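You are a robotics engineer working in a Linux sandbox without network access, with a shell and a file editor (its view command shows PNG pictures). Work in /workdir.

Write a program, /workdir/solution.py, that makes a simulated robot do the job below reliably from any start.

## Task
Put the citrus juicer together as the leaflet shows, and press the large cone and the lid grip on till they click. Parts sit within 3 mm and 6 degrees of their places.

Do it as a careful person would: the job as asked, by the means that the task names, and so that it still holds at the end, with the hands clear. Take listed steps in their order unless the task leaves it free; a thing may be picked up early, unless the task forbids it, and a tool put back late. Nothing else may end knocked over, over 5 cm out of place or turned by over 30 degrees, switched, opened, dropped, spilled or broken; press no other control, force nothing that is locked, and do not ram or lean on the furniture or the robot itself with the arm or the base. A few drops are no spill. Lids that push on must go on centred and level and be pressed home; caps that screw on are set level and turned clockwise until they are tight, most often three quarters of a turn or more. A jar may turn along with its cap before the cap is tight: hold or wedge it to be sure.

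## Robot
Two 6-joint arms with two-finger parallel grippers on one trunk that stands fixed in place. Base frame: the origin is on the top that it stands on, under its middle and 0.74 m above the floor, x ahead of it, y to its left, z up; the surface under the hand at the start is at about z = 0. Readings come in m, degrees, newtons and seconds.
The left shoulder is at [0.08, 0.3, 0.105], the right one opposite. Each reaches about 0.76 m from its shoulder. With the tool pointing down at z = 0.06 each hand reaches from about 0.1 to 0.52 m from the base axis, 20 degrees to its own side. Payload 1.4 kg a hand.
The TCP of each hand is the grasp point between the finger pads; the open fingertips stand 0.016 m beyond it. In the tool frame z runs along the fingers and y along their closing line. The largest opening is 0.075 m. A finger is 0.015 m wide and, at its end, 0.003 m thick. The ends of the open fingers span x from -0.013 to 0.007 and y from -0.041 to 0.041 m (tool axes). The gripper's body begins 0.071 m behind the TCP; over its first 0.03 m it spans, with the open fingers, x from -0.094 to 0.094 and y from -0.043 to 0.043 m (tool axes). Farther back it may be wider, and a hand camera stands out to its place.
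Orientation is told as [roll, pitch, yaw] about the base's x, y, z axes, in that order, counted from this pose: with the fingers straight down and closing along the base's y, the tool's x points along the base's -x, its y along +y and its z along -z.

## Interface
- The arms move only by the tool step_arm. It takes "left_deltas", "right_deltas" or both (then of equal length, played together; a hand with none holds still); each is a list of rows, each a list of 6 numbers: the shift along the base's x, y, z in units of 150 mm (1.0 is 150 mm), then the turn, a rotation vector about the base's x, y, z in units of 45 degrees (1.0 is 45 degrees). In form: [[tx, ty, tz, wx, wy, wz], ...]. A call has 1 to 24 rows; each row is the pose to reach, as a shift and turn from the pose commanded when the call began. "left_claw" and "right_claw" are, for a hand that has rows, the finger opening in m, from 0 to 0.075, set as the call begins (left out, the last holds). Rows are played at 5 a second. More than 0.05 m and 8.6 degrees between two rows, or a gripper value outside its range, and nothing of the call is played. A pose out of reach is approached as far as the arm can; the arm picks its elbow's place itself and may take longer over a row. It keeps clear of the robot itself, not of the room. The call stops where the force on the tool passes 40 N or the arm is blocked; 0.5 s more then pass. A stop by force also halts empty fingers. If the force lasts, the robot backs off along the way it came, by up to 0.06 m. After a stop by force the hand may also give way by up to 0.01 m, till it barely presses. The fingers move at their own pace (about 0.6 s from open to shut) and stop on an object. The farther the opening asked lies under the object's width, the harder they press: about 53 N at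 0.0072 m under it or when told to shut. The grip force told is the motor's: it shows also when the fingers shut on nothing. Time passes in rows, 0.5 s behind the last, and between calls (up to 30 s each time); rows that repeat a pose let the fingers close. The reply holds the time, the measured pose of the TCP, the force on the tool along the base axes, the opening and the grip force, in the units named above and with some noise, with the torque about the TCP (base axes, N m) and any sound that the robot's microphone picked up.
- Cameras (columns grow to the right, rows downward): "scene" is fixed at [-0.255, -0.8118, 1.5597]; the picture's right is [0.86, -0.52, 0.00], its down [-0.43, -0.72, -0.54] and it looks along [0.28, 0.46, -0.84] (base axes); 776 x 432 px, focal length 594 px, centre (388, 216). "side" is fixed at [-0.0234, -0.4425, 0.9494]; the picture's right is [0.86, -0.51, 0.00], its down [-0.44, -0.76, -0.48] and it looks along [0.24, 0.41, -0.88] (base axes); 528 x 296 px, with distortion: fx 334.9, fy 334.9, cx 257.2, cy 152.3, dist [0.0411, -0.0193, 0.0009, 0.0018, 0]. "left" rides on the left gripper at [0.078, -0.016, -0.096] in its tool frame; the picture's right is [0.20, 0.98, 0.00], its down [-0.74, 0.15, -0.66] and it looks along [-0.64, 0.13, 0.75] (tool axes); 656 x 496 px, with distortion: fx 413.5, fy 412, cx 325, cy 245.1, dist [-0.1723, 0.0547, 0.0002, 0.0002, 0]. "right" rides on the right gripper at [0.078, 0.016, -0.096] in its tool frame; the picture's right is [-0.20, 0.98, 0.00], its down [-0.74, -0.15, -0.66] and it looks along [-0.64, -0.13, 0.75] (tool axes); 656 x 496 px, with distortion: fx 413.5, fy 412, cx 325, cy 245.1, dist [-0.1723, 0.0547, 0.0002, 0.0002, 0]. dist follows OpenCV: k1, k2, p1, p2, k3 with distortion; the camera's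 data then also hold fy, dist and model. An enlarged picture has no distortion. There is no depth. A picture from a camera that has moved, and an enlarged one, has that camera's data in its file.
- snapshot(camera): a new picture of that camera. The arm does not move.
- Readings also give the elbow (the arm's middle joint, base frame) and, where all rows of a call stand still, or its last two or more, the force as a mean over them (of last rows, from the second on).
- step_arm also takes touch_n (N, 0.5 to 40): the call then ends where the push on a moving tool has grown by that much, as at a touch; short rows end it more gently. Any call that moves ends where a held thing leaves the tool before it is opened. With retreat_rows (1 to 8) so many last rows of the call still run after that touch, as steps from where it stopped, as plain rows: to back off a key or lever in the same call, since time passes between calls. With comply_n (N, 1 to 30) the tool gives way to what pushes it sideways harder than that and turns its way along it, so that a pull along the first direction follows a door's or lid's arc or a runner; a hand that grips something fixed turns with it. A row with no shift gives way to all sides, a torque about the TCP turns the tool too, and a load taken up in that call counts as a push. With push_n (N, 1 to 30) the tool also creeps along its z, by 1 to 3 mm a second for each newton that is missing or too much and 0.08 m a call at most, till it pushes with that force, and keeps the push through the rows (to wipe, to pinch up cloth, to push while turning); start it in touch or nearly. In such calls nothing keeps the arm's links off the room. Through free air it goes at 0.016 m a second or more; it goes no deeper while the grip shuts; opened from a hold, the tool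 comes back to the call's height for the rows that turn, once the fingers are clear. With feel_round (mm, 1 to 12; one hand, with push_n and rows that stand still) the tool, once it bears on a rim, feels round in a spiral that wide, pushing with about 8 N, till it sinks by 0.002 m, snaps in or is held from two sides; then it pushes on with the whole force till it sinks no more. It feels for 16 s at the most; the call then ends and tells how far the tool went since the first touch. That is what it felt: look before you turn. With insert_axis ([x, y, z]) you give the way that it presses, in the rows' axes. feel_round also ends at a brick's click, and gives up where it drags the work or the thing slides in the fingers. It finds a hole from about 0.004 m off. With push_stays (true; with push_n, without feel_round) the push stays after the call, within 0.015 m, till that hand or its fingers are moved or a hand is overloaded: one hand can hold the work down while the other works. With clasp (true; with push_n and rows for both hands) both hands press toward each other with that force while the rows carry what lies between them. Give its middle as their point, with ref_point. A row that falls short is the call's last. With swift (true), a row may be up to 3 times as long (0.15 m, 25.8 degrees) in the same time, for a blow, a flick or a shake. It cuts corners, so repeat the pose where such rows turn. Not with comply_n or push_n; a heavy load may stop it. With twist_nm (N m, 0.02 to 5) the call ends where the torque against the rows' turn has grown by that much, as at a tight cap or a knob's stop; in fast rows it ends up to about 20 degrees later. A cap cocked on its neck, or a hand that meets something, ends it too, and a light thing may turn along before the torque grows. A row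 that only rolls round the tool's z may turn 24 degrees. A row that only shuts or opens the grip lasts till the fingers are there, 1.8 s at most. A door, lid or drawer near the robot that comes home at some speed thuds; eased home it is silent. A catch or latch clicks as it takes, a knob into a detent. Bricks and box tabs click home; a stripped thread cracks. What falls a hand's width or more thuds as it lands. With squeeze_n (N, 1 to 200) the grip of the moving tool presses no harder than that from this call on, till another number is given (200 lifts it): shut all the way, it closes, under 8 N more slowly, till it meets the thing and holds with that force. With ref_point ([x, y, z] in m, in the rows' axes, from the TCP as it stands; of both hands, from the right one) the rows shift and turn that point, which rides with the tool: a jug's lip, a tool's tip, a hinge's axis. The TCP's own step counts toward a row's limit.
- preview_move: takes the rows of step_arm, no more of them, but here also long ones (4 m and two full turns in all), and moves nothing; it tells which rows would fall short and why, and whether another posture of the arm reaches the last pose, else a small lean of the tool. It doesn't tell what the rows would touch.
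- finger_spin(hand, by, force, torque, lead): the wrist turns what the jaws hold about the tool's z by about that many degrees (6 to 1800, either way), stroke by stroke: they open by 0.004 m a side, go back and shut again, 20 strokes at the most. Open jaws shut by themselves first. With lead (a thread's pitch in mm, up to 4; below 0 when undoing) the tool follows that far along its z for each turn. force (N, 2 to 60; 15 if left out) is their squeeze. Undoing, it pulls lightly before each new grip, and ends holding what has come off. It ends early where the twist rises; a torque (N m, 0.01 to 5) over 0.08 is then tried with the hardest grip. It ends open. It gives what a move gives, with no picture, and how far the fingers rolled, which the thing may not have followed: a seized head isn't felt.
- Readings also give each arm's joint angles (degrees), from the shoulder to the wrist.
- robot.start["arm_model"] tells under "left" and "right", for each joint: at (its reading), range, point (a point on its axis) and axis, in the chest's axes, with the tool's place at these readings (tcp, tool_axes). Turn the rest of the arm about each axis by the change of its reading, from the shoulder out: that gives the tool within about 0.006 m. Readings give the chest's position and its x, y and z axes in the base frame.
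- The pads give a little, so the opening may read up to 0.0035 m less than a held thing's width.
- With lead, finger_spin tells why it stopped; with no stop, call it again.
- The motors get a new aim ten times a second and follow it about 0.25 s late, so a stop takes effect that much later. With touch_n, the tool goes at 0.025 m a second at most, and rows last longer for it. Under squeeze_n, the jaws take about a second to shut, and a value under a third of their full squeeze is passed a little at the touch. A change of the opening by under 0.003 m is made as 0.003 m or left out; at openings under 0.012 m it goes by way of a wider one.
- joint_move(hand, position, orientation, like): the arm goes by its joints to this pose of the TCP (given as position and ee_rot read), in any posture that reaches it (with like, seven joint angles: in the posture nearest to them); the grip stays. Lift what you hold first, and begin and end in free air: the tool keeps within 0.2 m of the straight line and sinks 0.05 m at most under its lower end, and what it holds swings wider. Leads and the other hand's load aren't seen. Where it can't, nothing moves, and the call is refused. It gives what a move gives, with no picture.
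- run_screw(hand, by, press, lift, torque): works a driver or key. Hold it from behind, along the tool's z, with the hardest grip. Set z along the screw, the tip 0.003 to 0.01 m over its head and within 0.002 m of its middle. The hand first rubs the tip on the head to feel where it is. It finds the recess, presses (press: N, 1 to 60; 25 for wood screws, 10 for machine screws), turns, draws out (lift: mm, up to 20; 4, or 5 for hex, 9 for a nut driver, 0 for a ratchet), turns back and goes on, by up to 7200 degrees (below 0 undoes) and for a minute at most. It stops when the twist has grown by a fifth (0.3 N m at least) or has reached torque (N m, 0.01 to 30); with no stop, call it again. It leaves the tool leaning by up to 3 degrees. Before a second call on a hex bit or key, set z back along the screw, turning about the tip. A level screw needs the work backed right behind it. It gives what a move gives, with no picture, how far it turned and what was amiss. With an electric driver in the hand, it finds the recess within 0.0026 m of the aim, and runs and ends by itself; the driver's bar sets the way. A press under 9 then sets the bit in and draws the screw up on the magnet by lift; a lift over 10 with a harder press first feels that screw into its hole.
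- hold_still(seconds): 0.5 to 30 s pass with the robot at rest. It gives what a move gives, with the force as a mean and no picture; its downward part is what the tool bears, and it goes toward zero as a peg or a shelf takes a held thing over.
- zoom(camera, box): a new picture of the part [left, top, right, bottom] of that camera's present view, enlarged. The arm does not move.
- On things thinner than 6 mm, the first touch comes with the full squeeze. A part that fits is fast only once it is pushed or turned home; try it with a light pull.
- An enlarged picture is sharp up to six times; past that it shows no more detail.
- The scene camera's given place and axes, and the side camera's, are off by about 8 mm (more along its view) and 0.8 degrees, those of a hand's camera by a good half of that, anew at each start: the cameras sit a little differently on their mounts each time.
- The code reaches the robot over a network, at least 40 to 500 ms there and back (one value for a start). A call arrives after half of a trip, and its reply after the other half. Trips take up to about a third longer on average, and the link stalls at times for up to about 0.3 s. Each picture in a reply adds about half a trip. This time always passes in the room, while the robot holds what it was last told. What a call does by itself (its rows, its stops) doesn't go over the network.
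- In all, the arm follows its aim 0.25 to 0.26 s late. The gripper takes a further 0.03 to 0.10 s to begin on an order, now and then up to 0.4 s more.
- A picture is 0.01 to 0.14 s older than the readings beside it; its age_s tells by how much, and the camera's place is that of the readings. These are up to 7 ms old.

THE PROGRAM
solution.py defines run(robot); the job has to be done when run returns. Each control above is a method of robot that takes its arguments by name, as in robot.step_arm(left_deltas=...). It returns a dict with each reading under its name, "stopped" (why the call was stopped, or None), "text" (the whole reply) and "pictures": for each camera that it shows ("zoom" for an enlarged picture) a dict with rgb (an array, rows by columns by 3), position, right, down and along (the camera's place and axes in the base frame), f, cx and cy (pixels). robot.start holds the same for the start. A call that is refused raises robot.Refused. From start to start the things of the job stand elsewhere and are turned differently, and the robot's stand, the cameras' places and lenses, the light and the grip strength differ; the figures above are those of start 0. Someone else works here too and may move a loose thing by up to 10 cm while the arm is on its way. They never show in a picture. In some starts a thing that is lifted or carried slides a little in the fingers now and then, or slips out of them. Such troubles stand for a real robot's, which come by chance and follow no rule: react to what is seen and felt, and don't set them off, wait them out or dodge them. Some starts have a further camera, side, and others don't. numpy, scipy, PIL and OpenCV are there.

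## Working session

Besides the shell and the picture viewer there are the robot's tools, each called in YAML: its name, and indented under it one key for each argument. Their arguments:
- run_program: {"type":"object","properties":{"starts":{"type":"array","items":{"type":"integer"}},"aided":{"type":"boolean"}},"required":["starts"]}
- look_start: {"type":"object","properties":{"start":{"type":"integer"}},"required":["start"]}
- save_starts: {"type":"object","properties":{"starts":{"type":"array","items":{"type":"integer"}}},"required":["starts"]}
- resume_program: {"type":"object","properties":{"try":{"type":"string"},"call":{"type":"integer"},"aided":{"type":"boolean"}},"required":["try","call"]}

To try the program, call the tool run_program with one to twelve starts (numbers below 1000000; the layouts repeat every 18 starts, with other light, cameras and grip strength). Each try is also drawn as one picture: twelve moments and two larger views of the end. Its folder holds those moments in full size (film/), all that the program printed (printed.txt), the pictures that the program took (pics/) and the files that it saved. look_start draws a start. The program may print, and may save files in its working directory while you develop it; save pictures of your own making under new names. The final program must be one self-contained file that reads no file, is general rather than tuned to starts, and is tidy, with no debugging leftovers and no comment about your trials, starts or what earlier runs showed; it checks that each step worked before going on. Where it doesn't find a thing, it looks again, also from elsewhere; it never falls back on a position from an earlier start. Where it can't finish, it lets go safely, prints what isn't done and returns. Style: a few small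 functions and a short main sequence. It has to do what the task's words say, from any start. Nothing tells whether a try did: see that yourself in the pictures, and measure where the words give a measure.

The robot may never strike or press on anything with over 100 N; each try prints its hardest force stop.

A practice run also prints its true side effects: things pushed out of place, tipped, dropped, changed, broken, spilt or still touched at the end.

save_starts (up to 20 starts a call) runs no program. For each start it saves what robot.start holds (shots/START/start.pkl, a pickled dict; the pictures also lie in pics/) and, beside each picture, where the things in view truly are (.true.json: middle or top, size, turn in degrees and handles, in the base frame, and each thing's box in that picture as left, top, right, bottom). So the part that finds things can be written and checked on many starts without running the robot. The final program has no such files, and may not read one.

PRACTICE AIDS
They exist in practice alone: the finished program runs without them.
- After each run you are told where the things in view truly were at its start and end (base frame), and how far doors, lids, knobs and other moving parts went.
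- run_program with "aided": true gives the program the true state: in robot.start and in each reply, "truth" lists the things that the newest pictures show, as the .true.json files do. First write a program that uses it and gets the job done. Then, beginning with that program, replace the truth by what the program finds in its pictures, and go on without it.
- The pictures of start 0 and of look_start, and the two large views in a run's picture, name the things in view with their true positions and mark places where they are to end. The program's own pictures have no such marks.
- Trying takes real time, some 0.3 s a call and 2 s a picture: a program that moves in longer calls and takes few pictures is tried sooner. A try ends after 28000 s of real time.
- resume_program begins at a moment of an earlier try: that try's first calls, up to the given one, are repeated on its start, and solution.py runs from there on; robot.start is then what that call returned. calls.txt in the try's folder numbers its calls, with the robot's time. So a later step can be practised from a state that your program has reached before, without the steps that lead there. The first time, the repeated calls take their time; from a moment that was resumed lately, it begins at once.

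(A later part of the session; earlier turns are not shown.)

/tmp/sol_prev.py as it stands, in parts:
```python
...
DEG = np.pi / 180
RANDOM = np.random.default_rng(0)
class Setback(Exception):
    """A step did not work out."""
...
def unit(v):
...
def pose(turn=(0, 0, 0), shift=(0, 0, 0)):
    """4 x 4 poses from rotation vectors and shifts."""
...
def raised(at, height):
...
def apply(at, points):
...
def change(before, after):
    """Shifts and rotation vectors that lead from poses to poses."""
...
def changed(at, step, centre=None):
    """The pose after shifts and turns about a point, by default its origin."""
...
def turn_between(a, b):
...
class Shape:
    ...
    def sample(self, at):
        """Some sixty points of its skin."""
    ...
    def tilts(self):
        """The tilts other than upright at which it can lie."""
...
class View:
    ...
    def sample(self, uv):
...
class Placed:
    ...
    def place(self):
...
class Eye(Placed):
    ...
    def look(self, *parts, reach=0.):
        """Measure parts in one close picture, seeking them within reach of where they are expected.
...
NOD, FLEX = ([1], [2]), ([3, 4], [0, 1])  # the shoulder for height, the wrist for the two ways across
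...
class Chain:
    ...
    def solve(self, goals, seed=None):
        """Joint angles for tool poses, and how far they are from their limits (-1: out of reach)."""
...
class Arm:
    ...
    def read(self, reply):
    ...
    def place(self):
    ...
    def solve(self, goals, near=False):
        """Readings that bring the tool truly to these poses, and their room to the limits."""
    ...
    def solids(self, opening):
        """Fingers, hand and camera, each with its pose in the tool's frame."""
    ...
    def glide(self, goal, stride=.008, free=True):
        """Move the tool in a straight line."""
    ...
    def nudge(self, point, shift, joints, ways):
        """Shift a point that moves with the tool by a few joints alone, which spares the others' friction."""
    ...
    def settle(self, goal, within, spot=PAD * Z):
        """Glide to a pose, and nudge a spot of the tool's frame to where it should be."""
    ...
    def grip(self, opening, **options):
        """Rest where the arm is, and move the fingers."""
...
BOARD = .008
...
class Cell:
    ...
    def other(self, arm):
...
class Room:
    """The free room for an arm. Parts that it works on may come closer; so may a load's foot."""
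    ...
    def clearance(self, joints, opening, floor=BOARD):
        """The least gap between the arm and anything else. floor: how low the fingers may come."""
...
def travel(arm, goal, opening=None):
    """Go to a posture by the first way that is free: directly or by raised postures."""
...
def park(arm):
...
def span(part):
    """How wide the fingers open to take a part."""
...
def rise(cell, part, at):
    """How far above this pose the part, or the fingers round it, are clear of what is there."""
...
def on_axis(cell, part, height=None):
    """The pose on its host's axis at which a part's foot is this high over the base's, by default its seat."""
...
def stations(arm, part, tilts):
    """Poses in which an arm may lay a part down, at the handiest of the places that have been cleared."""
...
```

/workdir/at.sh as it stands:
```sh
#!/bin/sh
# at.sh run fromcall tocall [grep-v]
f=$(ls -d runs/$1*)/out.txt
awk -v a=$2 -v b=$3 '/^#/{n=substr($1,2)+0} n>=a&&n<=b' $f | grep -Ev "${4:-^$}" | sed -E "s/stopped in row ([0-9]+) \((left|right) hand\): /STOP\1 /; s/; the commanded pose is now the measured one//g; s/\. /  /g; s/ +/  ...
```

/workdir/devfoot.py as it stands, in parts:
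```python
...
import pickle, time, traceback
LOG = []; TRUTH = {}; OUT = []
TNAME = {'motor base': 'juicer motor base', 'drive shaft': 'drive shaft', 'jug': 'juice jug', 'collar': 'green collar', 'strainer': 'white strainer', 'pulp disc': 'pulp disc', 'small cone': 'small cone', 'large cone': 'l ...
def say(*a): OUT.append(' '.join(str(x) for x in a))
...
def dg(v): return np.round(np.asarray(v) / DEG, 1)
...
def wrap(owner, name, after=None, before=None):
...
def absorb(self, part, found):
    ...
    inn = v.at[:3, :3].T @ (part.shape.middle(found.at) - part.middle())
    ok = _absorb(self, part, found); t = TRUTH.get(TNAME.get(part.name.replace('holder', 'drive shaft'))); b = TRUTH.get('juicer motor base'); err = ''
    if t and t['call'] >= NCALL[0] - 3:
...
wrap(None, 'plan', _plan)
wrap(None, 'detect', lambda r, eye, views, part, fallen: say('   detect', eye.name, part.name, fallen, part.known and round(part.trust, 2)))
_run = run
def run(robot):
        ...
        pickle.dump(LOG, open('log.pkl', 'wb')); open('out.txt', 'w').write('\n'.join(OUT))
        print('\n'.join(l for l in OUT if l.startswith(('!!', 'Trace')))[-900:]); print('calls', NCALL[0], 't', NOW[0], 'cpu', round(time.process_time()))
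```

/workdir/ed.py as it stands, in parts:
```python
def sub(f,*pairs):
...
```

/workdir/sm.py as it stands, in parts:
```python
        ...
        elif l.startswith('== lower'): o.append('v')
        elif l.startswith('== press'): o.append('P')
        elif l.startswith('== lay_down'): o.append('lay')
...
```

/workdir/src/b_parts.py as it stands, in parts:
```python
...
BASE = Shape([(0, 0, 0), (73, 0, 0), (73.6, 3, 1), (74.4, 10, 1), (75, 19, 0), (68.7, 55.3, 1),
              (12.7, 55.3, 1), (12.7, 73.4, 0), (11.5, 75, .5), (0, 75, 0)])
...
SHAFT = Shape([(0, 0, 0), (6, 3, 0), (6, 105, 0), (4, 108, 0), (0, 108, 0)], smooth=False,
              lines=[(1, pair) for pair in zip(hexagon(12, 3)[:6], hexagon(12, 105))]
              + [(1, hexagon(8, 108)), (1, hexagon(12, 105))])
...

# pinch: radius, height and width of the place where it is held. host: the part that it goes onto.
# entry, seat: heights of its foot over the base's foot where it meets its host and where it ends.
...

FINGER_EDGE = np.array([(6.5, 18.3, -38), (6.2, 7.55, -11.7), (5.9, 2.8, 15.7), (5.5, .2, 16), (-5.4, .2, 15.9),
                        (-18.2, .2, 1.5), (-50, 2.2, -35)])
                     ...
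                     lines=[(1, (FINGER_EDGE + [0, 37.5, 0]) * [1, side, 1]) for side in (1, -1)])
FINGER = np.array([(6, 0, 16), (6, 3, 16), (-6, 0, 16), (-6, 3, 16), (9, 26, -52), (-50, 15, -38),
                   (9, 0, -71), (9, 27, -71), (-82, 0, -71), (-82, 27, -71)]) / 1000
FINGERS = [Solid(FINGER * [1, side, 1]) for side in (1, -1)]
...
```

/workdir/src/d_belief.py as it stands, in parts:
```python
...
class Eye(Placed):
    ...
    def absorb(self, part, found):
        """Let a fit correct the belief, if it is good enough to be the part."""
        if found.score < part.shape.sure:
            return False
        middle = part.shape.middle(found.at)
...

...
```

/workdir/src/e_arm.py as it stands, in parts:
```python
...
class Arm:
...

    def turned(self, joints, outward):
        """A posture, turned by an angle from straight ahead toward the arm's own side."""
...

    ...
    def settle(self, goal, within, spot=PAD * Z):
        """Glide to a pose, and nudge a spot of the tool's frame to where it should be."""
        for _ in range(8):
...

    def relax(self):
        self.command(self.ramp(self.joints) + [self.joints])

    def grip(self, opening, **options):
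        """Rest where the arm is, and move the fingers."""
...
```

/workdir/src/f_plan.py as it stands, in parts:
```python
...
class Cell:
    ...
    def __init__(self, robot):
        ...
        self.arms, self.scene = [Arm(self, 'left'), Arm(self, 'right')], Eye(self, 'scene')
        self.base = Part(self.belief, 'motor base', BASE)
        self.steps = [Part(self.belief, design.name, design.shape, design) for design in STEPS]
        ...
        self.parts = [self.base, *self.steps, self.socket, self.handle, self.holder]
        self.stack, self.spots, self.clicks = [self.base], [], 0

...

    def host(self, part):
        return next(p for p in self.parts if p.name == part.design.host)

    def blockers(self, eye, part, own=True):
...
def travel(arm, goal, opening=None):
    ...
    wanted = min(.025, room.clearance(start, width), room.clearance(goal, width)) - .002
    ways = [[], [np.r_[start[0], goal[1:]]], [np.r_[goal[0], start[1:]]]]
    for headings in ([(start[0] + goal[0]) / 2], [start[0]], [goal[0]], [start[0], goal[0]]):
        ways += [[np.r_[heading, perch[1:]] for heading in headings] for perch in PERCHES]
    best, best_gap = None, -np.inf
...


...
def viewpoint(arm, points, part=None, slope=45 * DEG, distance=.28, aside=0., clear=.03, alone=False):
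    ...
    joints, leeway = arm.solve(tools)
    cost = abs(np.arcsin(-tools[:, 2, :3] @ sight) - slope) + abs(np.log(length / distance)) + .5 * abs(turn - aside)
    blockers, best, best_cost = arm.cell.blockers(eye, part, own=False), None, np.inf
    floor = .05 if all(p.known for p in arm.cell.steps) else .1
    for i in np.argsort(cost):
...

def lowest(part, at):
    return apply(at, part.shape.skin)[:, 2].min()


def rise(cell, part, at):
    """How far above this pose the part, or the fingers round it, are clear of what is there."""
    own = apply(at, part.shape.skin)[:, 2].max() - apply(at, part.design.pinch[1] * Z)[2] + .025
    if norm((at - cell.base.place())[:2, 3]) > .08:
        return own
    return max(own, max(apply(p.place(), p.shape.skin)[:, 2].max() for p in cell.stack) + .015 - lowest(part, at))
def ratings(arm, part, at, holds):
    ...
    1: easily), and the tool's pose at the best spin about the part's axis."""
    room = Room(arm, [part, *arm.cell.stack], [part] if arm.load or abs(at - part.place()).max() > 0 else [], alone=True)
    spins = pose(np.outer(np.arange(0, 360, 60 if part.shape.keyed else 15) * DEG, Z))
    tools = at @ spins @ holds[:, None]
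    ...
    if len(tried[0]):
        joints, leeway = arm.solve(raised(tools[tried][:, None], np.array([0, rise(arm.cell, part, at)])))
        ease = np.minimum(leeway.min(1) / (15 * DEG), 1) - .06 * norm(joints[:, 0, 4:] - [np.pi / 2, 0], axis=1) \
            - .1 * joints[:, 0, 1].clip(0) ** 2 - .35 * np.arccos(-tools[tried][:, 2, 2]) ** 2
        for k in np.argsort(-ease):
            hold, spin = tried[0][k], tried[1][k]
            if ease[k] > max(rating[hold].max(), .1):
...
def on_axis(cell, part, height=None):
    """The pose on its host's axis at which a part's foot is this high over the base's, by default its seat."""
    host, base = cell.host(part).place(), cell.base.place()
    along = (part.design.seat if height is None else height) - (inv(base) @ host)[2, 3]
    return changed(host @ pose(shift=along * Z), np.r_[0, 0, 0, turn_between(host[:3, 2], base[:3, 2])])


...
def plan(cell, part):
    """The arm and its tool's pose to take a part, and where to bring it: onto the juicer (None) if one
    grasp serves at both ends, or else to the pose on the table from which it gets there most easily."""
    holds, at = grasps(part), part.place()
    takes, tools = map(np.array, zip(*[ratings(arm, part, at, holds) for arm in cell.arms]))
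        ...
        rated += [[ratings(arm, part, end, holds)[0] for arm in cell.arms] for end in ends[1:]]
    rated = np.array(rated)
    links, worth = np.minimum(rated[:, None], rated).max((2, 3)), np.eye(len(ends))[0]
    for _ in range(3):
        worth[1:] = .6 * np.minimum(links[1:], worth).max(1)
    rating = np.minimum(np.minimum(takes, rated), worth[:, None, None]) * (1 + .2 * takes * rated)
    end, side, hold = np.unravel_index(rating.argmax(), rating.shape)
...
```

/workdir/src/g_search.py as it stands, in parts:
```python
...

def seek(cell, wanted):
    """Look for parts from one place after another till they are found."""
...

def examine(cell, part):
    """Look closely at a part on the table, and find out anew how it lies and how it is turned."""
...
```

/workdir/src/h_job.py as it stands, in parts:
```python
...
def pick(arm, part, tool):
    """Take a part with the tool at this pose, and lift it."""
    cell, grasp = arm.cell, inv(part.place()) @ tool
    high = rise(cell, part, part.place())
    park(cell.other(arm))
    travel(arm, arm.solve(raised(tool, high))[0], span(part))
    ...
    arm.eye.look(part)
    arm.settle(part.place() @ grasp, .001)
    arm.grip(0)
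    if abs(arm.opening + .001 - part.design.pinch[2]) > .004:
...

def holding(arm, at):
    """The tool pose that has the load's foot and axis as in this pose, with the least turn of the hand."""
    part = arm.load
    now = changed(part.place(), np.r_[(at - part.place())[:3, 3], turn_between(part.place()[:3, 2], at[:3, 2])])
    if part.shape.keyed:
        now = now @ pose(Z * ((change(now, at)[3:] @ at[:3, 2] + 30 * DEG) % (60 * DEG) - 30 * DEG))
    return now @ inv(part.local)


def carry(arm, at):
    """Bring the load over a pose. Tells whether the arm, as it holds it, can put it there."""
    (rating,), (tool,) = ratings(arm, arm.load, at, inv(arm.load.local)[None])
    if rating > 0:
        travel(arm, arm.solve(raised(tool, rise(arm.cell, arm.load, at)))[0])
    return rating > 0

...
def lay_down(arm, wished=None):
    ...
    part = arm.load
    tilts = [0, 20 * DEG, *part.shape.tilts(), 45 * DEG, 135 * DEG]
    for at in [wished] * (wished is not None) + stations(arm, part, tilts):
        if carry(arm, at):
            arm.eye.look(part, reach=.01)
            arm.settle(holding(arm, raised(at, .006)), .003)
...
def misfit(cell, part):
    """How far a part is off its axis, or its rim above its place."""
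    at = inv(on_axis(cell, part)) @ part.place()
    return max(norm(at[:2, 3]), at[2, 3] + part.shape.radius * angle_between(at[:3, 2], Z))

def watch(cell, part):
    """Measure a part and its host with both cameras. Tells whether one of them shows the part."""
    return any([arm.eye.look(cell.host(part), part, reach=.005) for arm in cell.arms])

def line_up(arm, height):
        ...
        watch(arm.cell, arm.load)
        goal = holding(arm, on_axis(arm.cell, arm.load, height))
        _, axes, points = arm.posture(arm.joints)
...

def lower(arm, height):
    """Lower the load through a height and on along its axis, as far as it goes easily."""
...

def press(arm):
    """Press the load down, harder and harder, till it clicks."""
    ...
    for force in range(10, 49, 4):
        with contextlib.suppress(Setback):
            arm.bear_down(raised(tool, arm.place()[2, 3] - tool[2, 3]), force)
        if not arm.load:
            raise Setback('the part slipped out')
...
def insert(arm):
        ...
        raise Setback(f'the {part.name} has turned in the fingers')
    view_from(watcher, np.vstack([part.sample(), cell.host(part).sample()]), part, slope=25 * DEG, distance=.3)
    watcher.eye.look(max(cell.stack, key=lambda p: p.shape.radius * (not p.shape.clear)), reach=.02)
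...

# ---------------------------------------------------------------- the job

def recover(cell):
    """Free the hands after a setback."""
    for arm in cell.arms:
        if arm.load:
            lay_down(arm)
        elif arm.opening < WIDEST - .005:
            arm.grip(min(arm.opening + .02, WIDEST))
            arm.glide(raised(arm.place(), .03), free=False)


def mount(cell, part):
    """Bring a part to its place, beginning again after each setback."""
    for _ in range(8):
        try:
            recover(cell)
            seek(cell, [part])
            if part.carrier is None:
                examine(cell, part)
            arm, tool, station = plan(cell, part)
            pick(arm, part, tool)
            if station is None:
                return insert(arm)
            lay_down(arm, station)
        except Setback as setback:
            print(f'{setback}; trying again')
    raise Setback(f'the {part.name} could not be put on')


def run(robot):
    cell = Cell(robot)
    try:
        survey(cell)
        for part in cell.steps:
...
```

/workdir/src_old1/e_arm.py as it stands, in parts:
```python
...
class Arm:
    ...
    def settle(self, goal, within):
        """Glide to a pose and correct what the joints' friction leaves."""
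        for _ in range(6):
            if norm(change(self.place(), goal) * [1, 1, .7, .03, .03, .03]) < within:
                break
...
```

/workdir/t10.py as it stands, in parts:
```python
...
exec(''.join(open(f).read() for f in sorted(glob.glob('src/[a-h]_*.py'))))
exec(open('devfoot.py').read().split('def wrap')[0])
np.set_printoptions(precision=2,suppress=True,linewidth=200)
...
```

View /workdir/v/a.png

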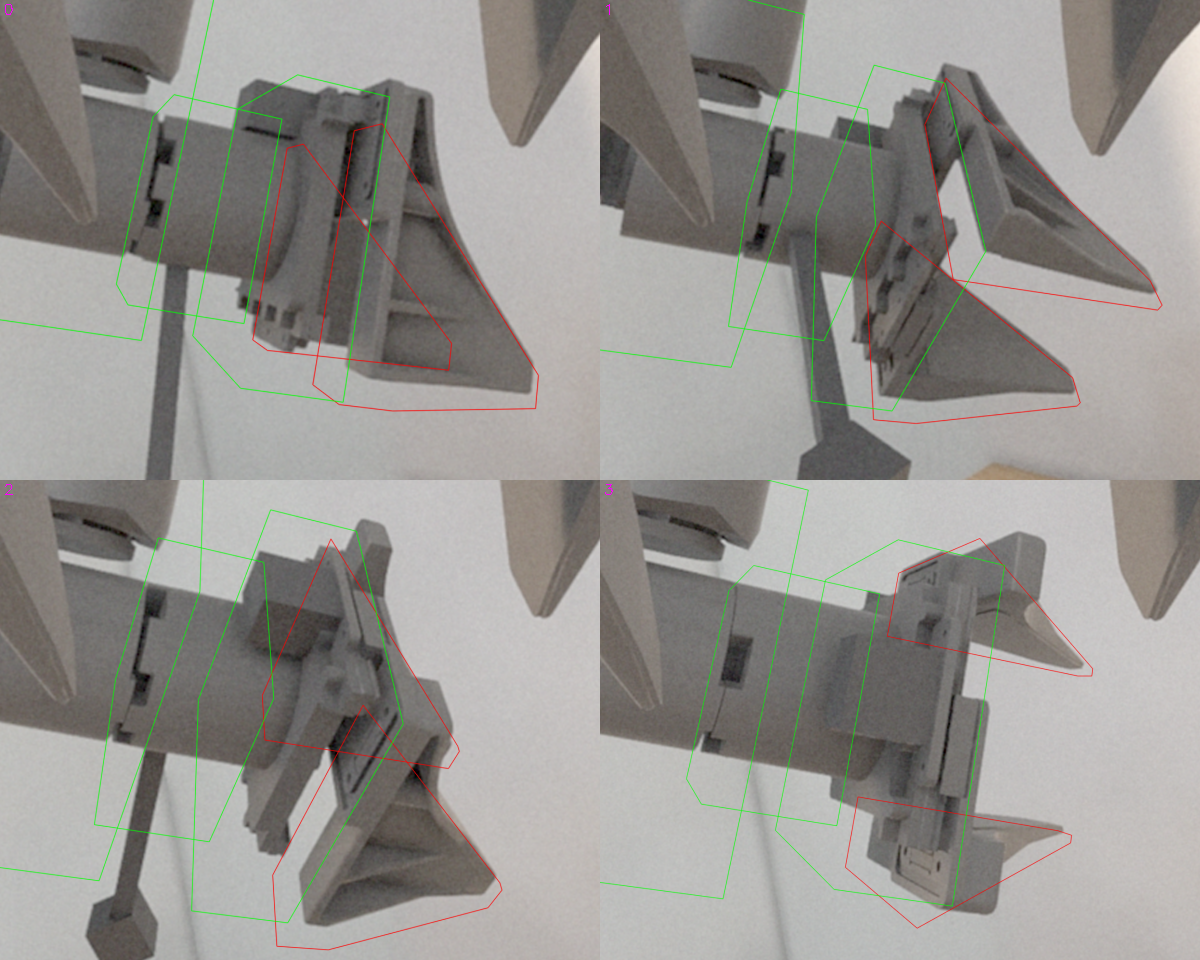

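```bash
cd /workdir; ./at.sh 019_start5 470 552 "^==.*(seek|pick)|detect scene" | cut -c1-125
```

```text
#472 t1045 r n6 [397.4 -0.6 294.8] F [2 2 2] w 44.0 
#473 t1048 r n10 [397.1 -1.7 317] F [2 2 2] w 44.0 
== examine lid grip
#474 t1053 l n23 [293.7 383.3 292.5] F [1 0 1] w 75.0 
#475 t1057 r n14 [488.8 -282.2 200] F [6 -2 3] w 75.0 
#476 t1060 r n14 [403.7 -450.9 114.6] F [2 0 1] w 75.0 
 p176 r lid grip: ok 0.70 inn [0 0 0.] 0.0 err [-9 -9.5 1.9] tilt 179.0/180
 detect right lid grip True 0.7
== plan lid grip right tilt 21.0 to (array([341.2, 134.3, 29.8]), array([0., 0., -1.]))
#478 t1093 r n9 [436 -471.2 59.7] F [-4 2 -1] w 53.0 
 p177 r lid grip: ok 0.68 inn [-0.4 -0.1 -0] 0.2 err [-9 -9.6 2.5] tilt 178.9/180
#480 t1096 r n8 [438.1 -473.1 49.3] F [-2 0 0] w 53.0 
 p178 r lid grip: ok 0.63 inn [0 -0.1 -0] 0.1 err [-9 -9.6 2.4] tilt 178.9/180
#482 t1099 r n9 [437.7 -473.9 25.6] F [0 0 0] w 53.0 
 p179 r lid grip: ok 0.53 inn [0.4 0.1 -0.4] 0.6 err [-9 -9.4 2.6] tilt 179.1/180
#484 t1102 r n7 [437 -474.6 21.4] F [0 2 2] w 52.9 
#485 t1104 r n7 [437 -474.6 21.3] F [0 0 2] w 53.0 
#486 t1107 r n7 [437 -474.7 21.3] F [-1 1 1] w 53.0 
#487 t1109 r n7 [437.2 -474.2 21.3] F [-2 1 1] w 53.0 
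#488 t1111 r n7 [437.1 -474.4 21.3] F [0 0 1] w 53.0 
#489 t1114 r n7 [437.2 -474.3 21.2] F [-2 1 2] w 53.0 
#490 t1116 r n7 [437.2 -474.3 21.1] F [-3 2 1] w 53.0 
#491 t1118 r n7 [437.2 -474.5 21.2] F [-1 1 1] w 53.0 
#492 t1120 r n6 [437.3 -474.6 21.6] F [-3 1 0] w 30.5 
#493 t1123 r n11 [438.4 -474.5 60.9] F [1 0 -1] w 30.5 
 p180 r lid grip: NO 0.48 inn [-0.2 0.7 2] 1.5 err [-7.6 -8.1 2.5] tilt 179.4/180
== lay_down right 
!! SETBACK no way is free
== lay_down right
#495 t1129 r n14 [437.9 -271.5 67.2] F [-1 0 -1] w 30.5 
 p181 r lid grip: NO 0.47 inn [-0.6 0.6 3.8] 0.5 err [-6.3 -4.2 0.8] tilt 179.5/179
#497 t1133 r n13 [436.9 -272.4 30.3] F [-1 -1 -1] w 30.5 
#498 t1136 r n8 [436.1 -272.6 27.7] F [-2 0 2] w 30.5 
== release right 
#499 t1137 r n2 [436.1 -273.3 28.1] F [0 0 2] w 30.5 
#500 t1139 r n6 [436.2 -272.9 28.3] F [1 1 2] w 52.4 
#501 t1142 r n11 [436.3 -273 69.8] F [0 0 -1] w 52.6 
== examine lid grip
#502 t1145 r n9 [389.7 -273 126.3] F [0 0 0] w 75.0 
 p182 r lid grip: ok 0.63 inn [0 0 0.] 0.0 err [-4.4 -5.3 -1.2] tilt 178.0/180
 detect right lid grip True 0.63
== plan lid grip right tilt 44.6 to (array([439.8, -282.3, 24.3]), array([0., 1., 0.]))
#504 t1179 r n22 [405.1 -224 72.4] F [-5 0 -2] w 53.0 
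#505 t1184 r n21 [440.4 -282.1 62.7] F [2 -1 1] w 53.0 
 p183 r lid grip: ok 0.63 inn [6.1 1.9 -0] 2.3 err [-7.8 -5.1 -0.1] tilt 179.1/180
#507 t1188 r n8 [433.8 -281 48.6] F [-2 0 -1] w 53.0 
 p184 r lid grip: ok 0.58 inn [1.2 0.5 0.4] 0.9 err [-8.4 -5.1 0.1] tilt 179.3/180
#509 t1191 r n9 [436.8 -281.1 26.3] F [1 -1 1] w 53.0 
 p185 r lid grip: ok 0.56 inn [0.4 0.7 0] 0.6 err [-8.4 -5.1 0.3] tilt 179.5/180
#511 t1194 r n7 [437.3 -282.1 25.4] F [0 -2 1] w 53.0 
#512 t1196 r n8 [436.8 -282.2 25.2] F [-2 0 0] w 53.0 
#513 t1199 r n8 [436.9 -282.4 24.9] F [-3 2 1] w 53.0 
#514 t1201 r n7 [437.1 -282.5 25] F [-1 1 2] w 53.0 
#515 t1203 r n7 [437.2 -282.9 24.9] F [0 1 1] w 53.0 
#516 t1206 r n7 [436.9 -283.1 25.2] F [-1 1 1] w 53.0 
#517 t1208 r n8 [436.8 -283.2 25.2] F [-2 1 2] w 53.0 
#518 t1210 r n8 [436.8 -282.7 25.3] F [-2 1 2] w 53.0 
#519 t1212 r n6 [436.6 -283.1 25.6] F [-1 -1 0] w 30.4 
#520 t1216 r n11 [435.2 -282.2 64.9] F [-2 0 -1] w 30.4 
 p186 r lid grip: ok 0.75 inn [-1.2 0.6 3] 2.4 err [-9 -3.2 0.7] tilt 177.9/180
== lay_down right 
#522 t1221 r n18 [403.5 -287 64.3] F [-4 2 -1] w 30.4 
#523 t1225 r n18 [415 -270.8 82.2] F [-3 3 0] w 30.4 
#524 t1230 r n17 [439.4 -276.6 80.4] F [0 1 1] w 30.4 
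 p187 r lid grip: ok 0.72 inn [-0.2 0.5 -2] 0.4 err [-8.5 -8.2 -0.9] tilt 89.9/91
#526 t1234 r n13 [438.3 -275.8 42.5] F [-2 1 -1] w 30.4 
#527 t1236 r n9 [438.8 -276.7 36.7] F [0 0 3] w 30.4 
== release right 
#528 t1238 r n2 [438.7 -276.9 37.2] F [0 1 2] w 30.4 
#529 t1240 r n6 [441.7 -277.5 38.3] F [0 1 0] w 52.4 
#530 t1243 r n11 [440.7 -277.3 76.4] F [1 -1 0] w 52.4 
#531 t1245 r n6 [440.7 -277.3 76] F [0 0 0] w 72.4 
#532 t1248 r n9 [439.7 -277.1 102.8] F [-1 1 0] w 72.4 
== examine lid grip
#533 t1252 r n19 [397 -257.7 108] F [5 -2 1] w 72.4 
#534 t1257 r n18 [391.8 -270.4 132.9] F [-4 0 -2] w 72.4 
 p188 r lid grip: ok 0.62 inn [0 0 0.] 0.0 err [-3.7 -5.6 -2.3] tilt 93.3/90
 detect right lid grip True 0.62
== plan lid grip right tilt 3.3 to (array([336.1, 125.5, 19.1]), array([0.47, 0.81, 0.35]))
#536 t1291 r n15 [419.7 -275.7 97.5] F [-5 0 -3] w 52.4 
#537 t1295 r n14 [446 -265.7 74.5] F [-3 -1 0] w 52.4 
 p189 r lid grip: NO 0.48 inn [4.7 -1.4 1.1] 2.2 err [-3.7 -5.6 -2.5] tilt 93.3/90
!! SETBACK the lid grip is not where it was
#539 t1298 r n6 [446.6 -266.9 74.7] F [1 0 0] w 72.4 
#540 t1300 r n9 [444.6 -267.4 102] F [-4 -1 -1] w 72.4 
 p190 s lid grip: ok 0.72 inn [0 0 0.] 0.0 err [7.6 -20.8 -15.5] tilt 66.9/90
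== examine lid grip
#545 t1308 r n15 [413.6 -279.1 116.5] F [4 2 2] w 72.4 
#546 t1312 r n15 [402.3 -272.9 126.3] F [0 0 -1] w 72.4 
 p194 r lid grip: ok 0.64 inn [0 0 0.] 0.0 err [-3.8 -8.1 -1.7] tilt 93.4/90
 detect right lid grip True 0.64
== plan lid grip right tilt 3.4 to (array([336.1, 125.5, 19.1]), array([0.47, 0.81, 0.35]))
#548 t1346 r n15 [423.8 -276.8 93.5] F [-4 -1 -2] w 52.4 
#549 t1350 r n14 [446 -268.5 74.2] F [0 0 -1] w 52.4 
 p195 r lid grip: NO 0.49 inn [5.6 0.2 3.3] 3.6 err [-3.8 -8.1 -2] tilt 93.4/90
!! SETBACK the lid grip is not where it was
#551 t1353 r n6 [446.2 -269.7 74.6] F [2 1 1] w 72.4 
#552 t1356 r n9 [445.1 -268.8 101.6] F [2 0 0] w 72.4 
 p197 s lid grip: ok 0.74 inn [0 0 0.] 0.0 err [9.2 -22.7 -17.4] tilt 68.5/90
== examine lid grip
```

```bash
cd /workdir; ./at.sh 019_start12 284 345 "drive shaft|^==" | cut -c1-135 | awk 'NR<=22 || NR>52'; grep "jug: ok" runs/019_start12/out.txt | tail -3 | cut -c1-170
```

```text
#284 t701 l n6 [329.9 1.6 178.6] F [0 -1 1] w 44.1 load [0.8 1.5 161.6] [-0.4 0.8] 
#285 t703 l n6 [329.9 1.6 178.6] F [1 -1 1] w 44.1 load [0.8 1.5 161.5] [-0.3 0.9] 
#286 t706 l n6 [328.7 0.6 178.5] F [-1 0 0] w 44.1 load [-0.4 0.4 161.4] [-0.1 1] 
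 p84 l collar: ok 0.87 inn [-0.1 -0.1 1.8] 0.3 err [-4.4 -0.1 -0.2] tilt 1.4/1 true [-1 1 161.1]
 p85 r collar: ok 0.79 inn [1.5 -1 1.2] 0.4 err [-5.4 0.9 -0.6] tilt 1.2/1 true [-1 1 161.1]
#289 t710 l n10 [328.9 -0.4 170] F [0 0 0] w 44.1 load [-0.5 -0.3 152.8] [1 0.2] 
#290 t712 l n10 [330.4 -0.2 152.8] F [2 -1 0] w 43.7 load [1.4 0.2 135.6] [0.2 -0.2] 
#291 t715 l n9 [329.8 -0 135.5] F [1 0 -1] w 43.7 load [0.7 0.4 118.3] [0.3 -0.2] 
#292 t718 l n9 [331.4 -2.2 126.9] F [-1 1 1] w 43.7 load [2.8 -2 109.9] [-0.8 0.9] 
#293 t720 l n9 [332.1 -3.4 127.1] F [0 1 4] w 43.7 load [3.8 -3.3 110.1] [-1.4 1.5] 
 p86 l collar: ok 0.83 inn [0 -0.1 1.3] 0.1 err [-5.7 -1.8 -0.9] tilt 2.1/2 true [4 -1 110.1]
 p87 r collar: ok 0.82 inn [1.9 0.1 2.8] 0.6 err [-6 -0.1 -0.6] tilt 1.9/2 true [4 -1 110.1]
 misfit collar 8.6 [4.3 -1.5 7.9] [-1.5 1.1]
 p88 l collar: ok 0.83 inn [-0.1 -0.2 1.5] 0.2 err [-5.7 -0.6 -1] tilt 1.9/2 true [4 -1 110.1]
 p89 r collar: ok 0.85 inn [0.5 -0.5 1.7] 0.3 err [-5.8 -0.1 -0.9] tilt 1.8/2 true [4 -1 110.1]
#298 t726 l n9 [325.4 3.4 134.2] F [2 -2 -1] w 43.7 load [-3 3.3 117.2] [-1.5 1.3] 
#299 t728 l n7 [325.5 3.7 135.8] F [1 -1 0] w 43.7 load [-2.8 3.7 118.8] [-1.5 1.4] 
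#300 t730 l n7 [324.6 3.3 137.3] F [1 -2 0] w 43.7 load [-3.8 3.2 120.4] [-1.6 1.4] 
#301 t732 l n7 [325.3 3.7 137.4] F [0 0 -2] w 43.7 load [-3 3.6 120.4] [-1.6 1.5] 
#302 t735 l n7 [325.1 3.7 137.4] F [1 -2 0] w 43.7 load [-3.2 3.5 120.4] [-1.6 1.5] 
#303 t737 l n7 [325.1 3.7 137.4] F [1 -1 0] w 43.7 load [-3.2 3.5 120.4] [-1.6 1.5] 
#304 t739 l n7 [324.8 3.4 137.5] F [1 -1 0] w 43.7 load [-3.5 3.2 120.5] [-1.6 1.5] 
#334 t794 l n7 [325.3 4.4 134.4] F [1 -1 0] w 43.7 load [-2 2.8 116.9] [-1.5 1.5] 
#335 t797 l n7 [325.3 4.4 134.4] F [0 -1 0] w 43.7 load [-2 2.8 116.9] [-1.5 1.5] 
#336 t799 l n7 [325.5 4.7 134.4] F [1 -1 0] w 43.7 load [-1.8 3.1 116.9] [-1.5 1.5] 
#337 t802 l n11 [326.5 3.5 125.6] F [0 -1 0] w 43.7 load [-1 2.2 107.9] [-0.7 0.8] 
#338 t805 l n9 [326.7 2.5 125] F [0 1 1] w 43.7 load [-0.5 0.9 107.6] [-1.8 1.9] 
 p98 l collar: ok 0.65 inn [0 0 -0.2] 0.1 err [-4.2 -0.9 -2.4] tilt 2.8/3 true [-2 3 109.1]
 p99 r collar: ok 0.86 inn [0.4 0.1 1] 0.3 err [-4.2 -0.6 -2.2] tilt 2.7/3 true [-2 3 109.1]
 misfit collar 8.4 [7.4 -4.1 5.3] [-2.2 1.4]
 p100 l collar: ok 0.64 inn [-0 -0 0.1] 0.2 err [-4.2 -0.6 -2.3] tilt 2.7/3 true [-2 3 109.1]
 p101 r collar: ok 0.84 inn [0 -0.2 0.7] 0.3 err [-4.2 -0.5 -2.3] tilt 2.7/3 true [-2 3 109.1]
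#343 t810 l n8 [325.8 4.2 134.9] F [1 -1 -1] w 43.7 load [-1.6 2.9 117.5] [-1.5 1.5] 
#344 t812 l n7 [325.6 4.6 135.4] F [1 -2 -1] w 43.7 load [-1.8 3.2 118] [-1.6 1.6] 
#345 t814 l n7 [325.4 4.3 135.4] F [0 -2 0] w 43.7 load [-2 2.9 118] [-1.6 1.6] 
   p55 r jug: ok 0.43 n175 inn [-1.6 -1.4  2.5] 0.9 sd 1.4 err [-5.2 -1.2 -0.6] tilt 0.6/0 true [ 1.   0.1 55.2]
   p56 l jug: ok 0.52 n160 inn [ 0.2 -0.3  3.3] 0.5 sd 2.6 err [-4.2 -2.  -1.3] tilt 0.7/0 true [ 1.   0.1 55.2]
   p57 r jug: ok 0.47 n278 inn [ 1.8 -1.2  3.9] 0.3 sd 1.3 err [-5.2 -0.7 -0.3] tilt 0.5/0 true [ 1.   0.1 55.2]
```

```bash
cd /workdir
python - <<'E'
from ed import sub
s=open('src/b_parts.py').read()
a=s.index('# pinch:'); b=s.index('FINGER_EDGE =')
s=s[:a]+'''# pinch: radius, height and width of the place where it is held. gape: how much wider the fingers open.
# host: the part that it meets first. bed: the one that centres it in the end.
# entry, seat: heights of its foot over the base's foot where it meets its host and where it ends.
Design = namedtuple('Design', 'name shape pinch host bed entry seat weight gape hexagon click',
                    defaults=(.2, .02, False, False))
STEPS = [Design('shaft', SHAFT, (0, .085, .012), 'socket', 'socket', .075, .055, hexagon=True),
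         Design('jug', JUG, (0, .043, .0344), 'shaft', 'base', .163, .0553, weight=2.5),
         Design('collar', COLLAR, (0, .009, .045), 'shaft', 'jug', .1565, .1022),
         Design('strainer', STRAINER, (.078, .035, .003), 'shaft', 'base', .163, .1195, weight=1),
         Design('pulp disc', DISC, (0, .0116, .032), 'shaft', 'strainer', .163, .1232),
         Design('small cone', SMALL_CONE, (0, .0125, .042), 'shaft', 'pulp disc', .163, .1394, hexagon=True),
         Design('large cone', LARGE_CONE, (0, .009, .059), 'small cone', 'small cone', .185, .1433, click=True),
         Design('lid', LID, (0, .071, .0134), 'strainer', 'strainer', .1595, .1525, weight=1, gape=.011),
         Design('lid grip', GRIP, (0, .017, .0326), 'lid', 'lid', .2265, .2135, click=True)]

'''+s[b:]
open('src/b_parts.py','w').write(s)
sub('b',('''(9, 26, -52), (-50, 15, -38),
                   (9, 0, -71), (9, 27, -71), (-82, 0, -71), (-82, 27, -71)])''','''(8, 26, -52), (-92, 0, -47),
                   (-92, 27, -47), (8, 0, -71), (8, 27, -71), (-92, 0, -71), (-92, 27, -71)])'''))
sub('d',("if found.score < part.shape.sure:\n            return False","if found.score < .8 * part.shape.sure:\n            return False"))
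sub('e',("for _ in range(8):\n            point","for _ in range(6):\n            point"),
('''            else:
                break

    def relax''','''            else:
                break
        return norm(apply(goal, spot) - apply(self.place(), spot))

    def relax'''),("nudge a spot of the tool's frame to where it should be.\"\"\"","nudge a spot of the tool's frame to where it should be. Tells what is left.\"\"\""),
("def turned(self, joints, outward):",'''def nodded(self, joints, angle):
        """A posture, raised by the shoulder."""
        return joints - np.eye(6)[1] * angle

    def turned(self, joints, outward):'''))
sub('f',("'motor base', BASE","'base', BASE"),
('''    def host(self, part):
        return next(p for p in self.parts if p.name == part.design.host)
''','''    def guide(self, part, height):
        """The part on which another is centred when its foot is this high over the base's."""
        name = part.design.host if height > part.design.entry - .012 else part.design.bed
        return next(p for p in self.parts if p.name == name)
'''),
("self.stack, self.spots, self.clicks = [self.base], [], 0","self.stack, self.spots, self.clicks, self.whim = [self.base], [], 0, 0."),
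("    ways = [[], [np.r_[start[0], goal[1:]]], [np.r_[goal[0], start[1:]]]]\n","    ways = [[], [np.r_[start[0], goal[1:]]], [np.r_[goal[0], start[1:]]]]\n    ways += [[arm.nodded(start, angle), arm.nodded(goal, angle)] for angle in (.15, .4)]\n"),
('''def lowest(part, at):
    return apply(at, part.shape.skin)[:, 2].min()
''','''def lowest(part, at):
    return apply(at, part.shape.skin)[:, 2].min()


def on_juicer(cell, at):
    return norm((at - cell.base.place())[:2, 3]) < .08
'''),
("    if norm((at - cell.base.place())[:2, 3]) > .08:\n","    if not on_juicer(cell, at):\n"),
("    room = Room(arm, [part, *arm.cell.stack], [part] if arm.load or abs(at - part.place()).max() > 0 else [], alone=True)\n",
"    cell, there = arm.cell, not arm.load and np.allclose(at, part.place())\n    room = Room(arm, [part] + cell.stack * bool(on_juicer(cell, at)), [] if there else [part], alone=True)\n"),
("rise(arm.cell, part, at)])))","rise(cell, part, at)])))"),
("        for k in np.argsort(-ease):\n            hold","        ease *= 1 - cell.whim * RANDOM.random(len(ease))\n        for k in np.argsort(-ease):\n            hold"),
('''    """The pose on its host's axis at which a part's foot is this high over the base's, by default its seat."""
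    host, base = cell.host(part).place(), cell.base.place()
    along = (part.design.seat if height is None else height) - (inv(base) @ host)[2, 3]
    return changed(host @ pose(shift=along * Z), np.r_[0, 0, 0, turn_between(host[:3, 2], base[:3, 2])])
''','''    """The centred pose at which a part's foot is this high over the base's, by default at its seat."""
    height = height or part.design.seat
    guide, base = cell.guide(part, height).place(), cell.base.place()
    at = guide @ pose(shift=Z * (height - (inv(base) @ guide)[2, 3]))
    return changed(at, np.r_[0, 0, 0, turn_between(at[:3, 2], base[:3, 2])])
'''),
('''    rated = np.array(rated)
    links, worth = np.minimum(rated[:, None], rated).max((2, 3)), np.eye(len(ends))[0]
''','''    rated = np.array(rated)
    lying = np.array([end is not None and abs(end[2, 2]) < .9 for end in ends])[:, None, None]
    puts = np.maximum(rated, .8 * lying * np.maximum(np.roll(rated, 3, -1), np.roll(rated, -3, -1)))
    links, worth = np.minimum(rated[:, None], puts).max((2, 3)), np.eye(len(ends))[0]
'''),
("np.minimum(np.minimum(takes, rated), worth[:, None, None]) * (1 + .2 * takes * rated)","np.minimum(np.minimum(takes, puts), worth[:, None, None]) * (1 + .2 * takes * puts)"),
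("to the pose on the table from which it gets there most easily.\"\"\"","to the pose on the table from which it gets there most easily.\n    Onto its side a part may be let drop from a tilt of 15 degrees.\"\"\""),
("+ .5 * abs(turn - aside)\n","+ .5 * abs(turn - aside)\n    cost += arm.cell.whim * RANDOM.random(len(cost))\n"))
s=open('src/g_search.py').read()
a=s.index('def seek('); b=s.index('def examine(')
s=s[:a]+'''def lookouts(cell):
    """The cameras one after another, each brought to a place from which it looks over the table."""
    yield from (arm.eye for arm in cell.arms)
    for arm in cell.arms:
        park(arm)
    yield cell.scene
    for heading, arm in itertools.product((-55, -20, 30, 0), cell.arms[::-1]):
        with contextlib.suppress(Setback):
            park(cell.other(arm))
            travel(arm, arm.turned(LOOKOUT, heading * DEG))
        yield arm.eye


def seek(cell, wanted):
    """Look for parts from one place after another till they are found."""
    for fallen in (False, True):
        eyes = lookouts(cell)
        while not all(part.known for part in wanted) and (eye := next(eyes, None)):
            scan(eye, wanted, fallen)
    for part in wanted:
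        if not part.known:
            raise Setback(f'the {part.name} is nowhere to be seen')


'''+s[b:]
open('src/g_search.py','w').write(s)
sub('h',('''    cell, grasp = arm.cell, inv(part.place()) @ tool
    high = rise(cell, part, part.place())
''','''    cell, high = arm.cell, rise(arm.cell, part, part.place())
    tips = min(apply(tool @ at, finger.corners)[:, 2].min() for finger, at in arm.solids(span(part))[:2])
    grasp = inv(part.place()) @ raised(tool, max(lowest(part, part.place()) + .001 - tips, 0))
'''),
("    arm.settle(part.place() @ grasp, .001)\n","    if arm.settle(part.place() @ grasp, .001) > .005:\n        raise Setback(f'something keeps the fingers from the {part.name}')\n"),
('''    part = arm.load
    now = changed(part.place(), np.r_[(at - part.place())[:3, 3], turn_between(part.place()[:3, 2], at[:3, 2])])
    if part.shape.keyed:
        now = now @ pose(Z * ((change(now, at)[3:] @ at[:3, 2] + 30 * DEG) % (60 * DEG) - 30 * DEG))
    return now @ inv(part.local)
''','''    now = arm.load.place()
    now = changed(now, np.r_[(at - now)[:3, 3], turn_between(now[:3, 2], at[:3, 2])])
    if keyed:
        turn = (change(now, at)[3:] @ at[:3, 2] + 30 * DEG) % (60 * DEG) - 30 * DEG
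    return now @ pose(Z * turn) @ inv(arm.load.local)
'''),
('''def holding(arm, at):
    """The tool pose that has the load's foot and axis as in this pose, with the least turn of the hand."""''',
'''def holding(arm, at, turn=0., keyed=False):
    """The tool pose that has the load's foot and axis as in this pose. About that axis the load is turned
    from how it is now: by an angle, or till its hexagon is keyed to the pose's."""'''),
('''    tilts = [0, 20 * DEG, *part.shape.tilts(), 45 * DEG, 135 * DEG]
    for at in [wished] * (wished is not None) + stations(arm, part, tilts):
        if carry(arm, at):
''','''    places = stations(arm, part, [0, 20 * DEG, *part.shape.tilts(), 45 * DEG, 135 * DEG])
    if wished is not None:
        hinge = unit(np.cross(Z, wished[:3, 2]))
        tipped = [changed(wished, np.r_[0, 0, 0, hinge * angle * DEG]) for angle in (0, 15, -15)]
        places[:0] = [raised(at, BOARD - lowest(part, at)) for at in tipped]
    for least, at in itertools.product((.15, 0), places):
        if carry(arm, at, least):
'''),
("def carry(arm, at):","def carry(arm, at, least=0.):"),("    if rating > 0:\n        travel","    if rating > least:\n        travel"),("return rating > 0","return rating > least"),
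('''    """How far a part is off its axis, or its rim above its place."""''','''    """How far a part's rim is above its place, or half of how far it is off its axis."""'''),("max(norm(at[:2, 3]), at","max(norm(at[:2, 3]) / 2, at"),
('''"""Measure a part and its host with both cameras. Tells whether one of them shows the part."""
    return any([arm.eye.look(cell.host(part), part, reach=.005) for arm in cell.arms])''','''"""Measure a part and its guide with both cameras. Tells whether one of them shows the part."""
    return any([arm.eye.look(cell.guide(part, level(cell, part)), part, reach=.005) for arm in cell.arms])'''),
("goal = holding(arm, on_axis(arm.cell, arm.load, height))","goal = holding(arm, on_axis(arm.cell, arm.load, height), keyed=arm.load.shape.keyed)"),
("cell.host(part).sample()","cell.guide(part, design.entry).sample()"))
s=open('src/h_job.py').read()
a=s.index('def lower('); b=s.index('def press(')
s=s[:a]+'''def sink(arm, turn=0.):
    """Lower the load along its axis as far as it goes easily, turning it first. Tells whether it is well in."""
    cell, part, before = arm.cell, arm.load, np.inf
    while before - level(cell, part) > .004:
        before = level(cell, part)
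        goal = holding(arm, on_axis(cell, part, max(before - .014, part.design.seat - .005)), turn)
        joints, leeway = arm.solve(goal, near=True)
        if turn and (leeway < 2 * DEG or Room(arm, cell.stack, [part]).clearance(joints, arm.opening) < .005):
            return False
        arm.glide(goal, .004, free=False)
        turn = 0.
    return level(cell, part) < part.design.seat + .01


def lower(arm, height):
    """Lower the load through a height. A hexagon that does not go in is turned to and fro till it does."""
    part = arm.load
    arm.nudge(part.place()[:3, 3], Z * (height - .004 - level(arm.cell, part)), *NOD)
    for turn in [0] + part.design.hexagon * ([10] * 4 + [-10] * 8):
        if sink(arm, turn * DEG):
            break


'''+s[b:]
a=s.index('def recover('); b=s.index('def run(')
s=s[:a]+'''def recover(cell):
    """Free the hands after a setback."""
    for arm in cell.arms:
        with contextlib.suppress(Setback):
            if arm.load:
                lay_down(arm)
            elif arm.opening < WIDEST - .002:
                arm.grip(arm.opening + .02)
                arm.glide(raised(arm.place(), .03), free=False)


def mount(cell, part):
    """Bring a part to its place. After a setback it begins again, with more whim in its choices."""
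    cell.whim = 0.
    for _ in range(TRIES):
        try:
            seek(cell, [part])
            if part.carrier is None:
                examine(cell, part)
            arm, tool, station = plan(cell, part)
            pick(arm, part, tool)
            if station is None:
                return insert(arm)
            lay_down(arm, station)
        except Setback as setback:
            print(f'{setback}; trying again')
            cell.whim = min(cell.whim + .1, .4)
            recover(cell)
    raise Setback(f'the {part.name} could not be put on')


'''+s[b:]
s=s.replace("        with contextlib.suppress(Setback):\n            recover(cell)\n","        recover(cell)\n").replace("- the job\n","- the job\n\nTRIES = 10\n\n")
open('src/h_job.py','w').write(s)
sub('devfoot.py',("{'motor base': 'juicer motor base', 'drive shaft': 'drive shaft',","{'base': 'juicer motor base', 'shaft': 'drive shaft',"),("replace('holder', 'drive shaft')","replace('holder', 'shaft')"),("LOG = [];","TRIES = 4\nLOG = [];"),
("print('\\n'.join(l for l in OUT if l.startswith(('!!', 'Trace')))[-900:]); ",""),
("wrap(None, 'detect',","wrap(None, 'sink', before=lambda arm, turn=0: turn and say('== twist', dg(turn)))\nwrap(None, 'detect',"))
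sub('sm.py',("        elif l.startswith('== press')","        elif l.startswith('== twist'): o[-1]+='~'\n        elif l.startswith('== press')"))
E
./mk.sh; python t10.py 1 5 12 ; python t10.py 0 2 3 4 6 7 11 16 17| cut -c1-150
```

```text
1 [0.4  0.01] shaft r30 | jug l35 | colla l30 | strai r30 | pulp l30 | small r30 | large l35 | lid r45 | lid r20 -> [ 0.44 -0.19] [-0. -1.  0.] r40 33
5 [0.41 0.01] shaft l30 | jug l35 | colla l30 | strai r30 | pulp l30 | small l30 | large l35 | lid r45 | lid r30 -> [0.34 0.13] [0.5  0.87 0.  ] l40 55
12 [ 0.34 -0.  ] shaft l25 | jug l30 | colla l35 | strai r30 | pulp l25 | small l30 | large l30 | lid r40 | lid r35 18
0 [ 0.4 -0. ] shaft l30 | jug l35 | colla l30 | strai r30 | pulp l30 | small r30 | large l35 | lid r45 | lid r40 15
2 [0.34 0.01] shaft l25 | jug l30 | colla l25 | strai r30 | pulp l25 | small l30 | large l30 | lid r40 | lid r40 15
3 [ 0.33 -0.04] shaft r25 | jug l30 | colla l25 | strai r25 | pulp l25 | small l30 | large l35 | lid r40 | lid r35 15
4 [ 0.36 -0.01] shaft l25 | jug l30 | colla l25 | strai r30 | pulp l25 | small l30 | large l35 | lid r40 | lid r40 15
6 [0.41 0.14] shaft r50 | jug l30 | colla l25 | strai l25 | pulp l25 | small l30 | large l30 | lid l40 | lid l40 14
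7 [0.37 0.06] shaft l25 | jug l30 | colla l25 | strai r35 | pulp l25 | small l30 | large l30 | lid r45 | lid r40 15
11 [0.39 0.1 ] shaft r45 | jug l30 | colla l25 | strai r35 | pulp l25 | small l30 | large l30 | lid l40 | lid r45 14
16 [0.39 0.1 ] shaft l30 | jug l30 | colla l25 | strai r35 | pulp l25 | small l30 | large l30 | lid l40 | lid r45 14
17 [0.4  0.01] shaft l30 | jug l35 | colla l30 | strai r30 | pulp l30 | small l30 | large l35 | lid r45 | lid r40 15
```

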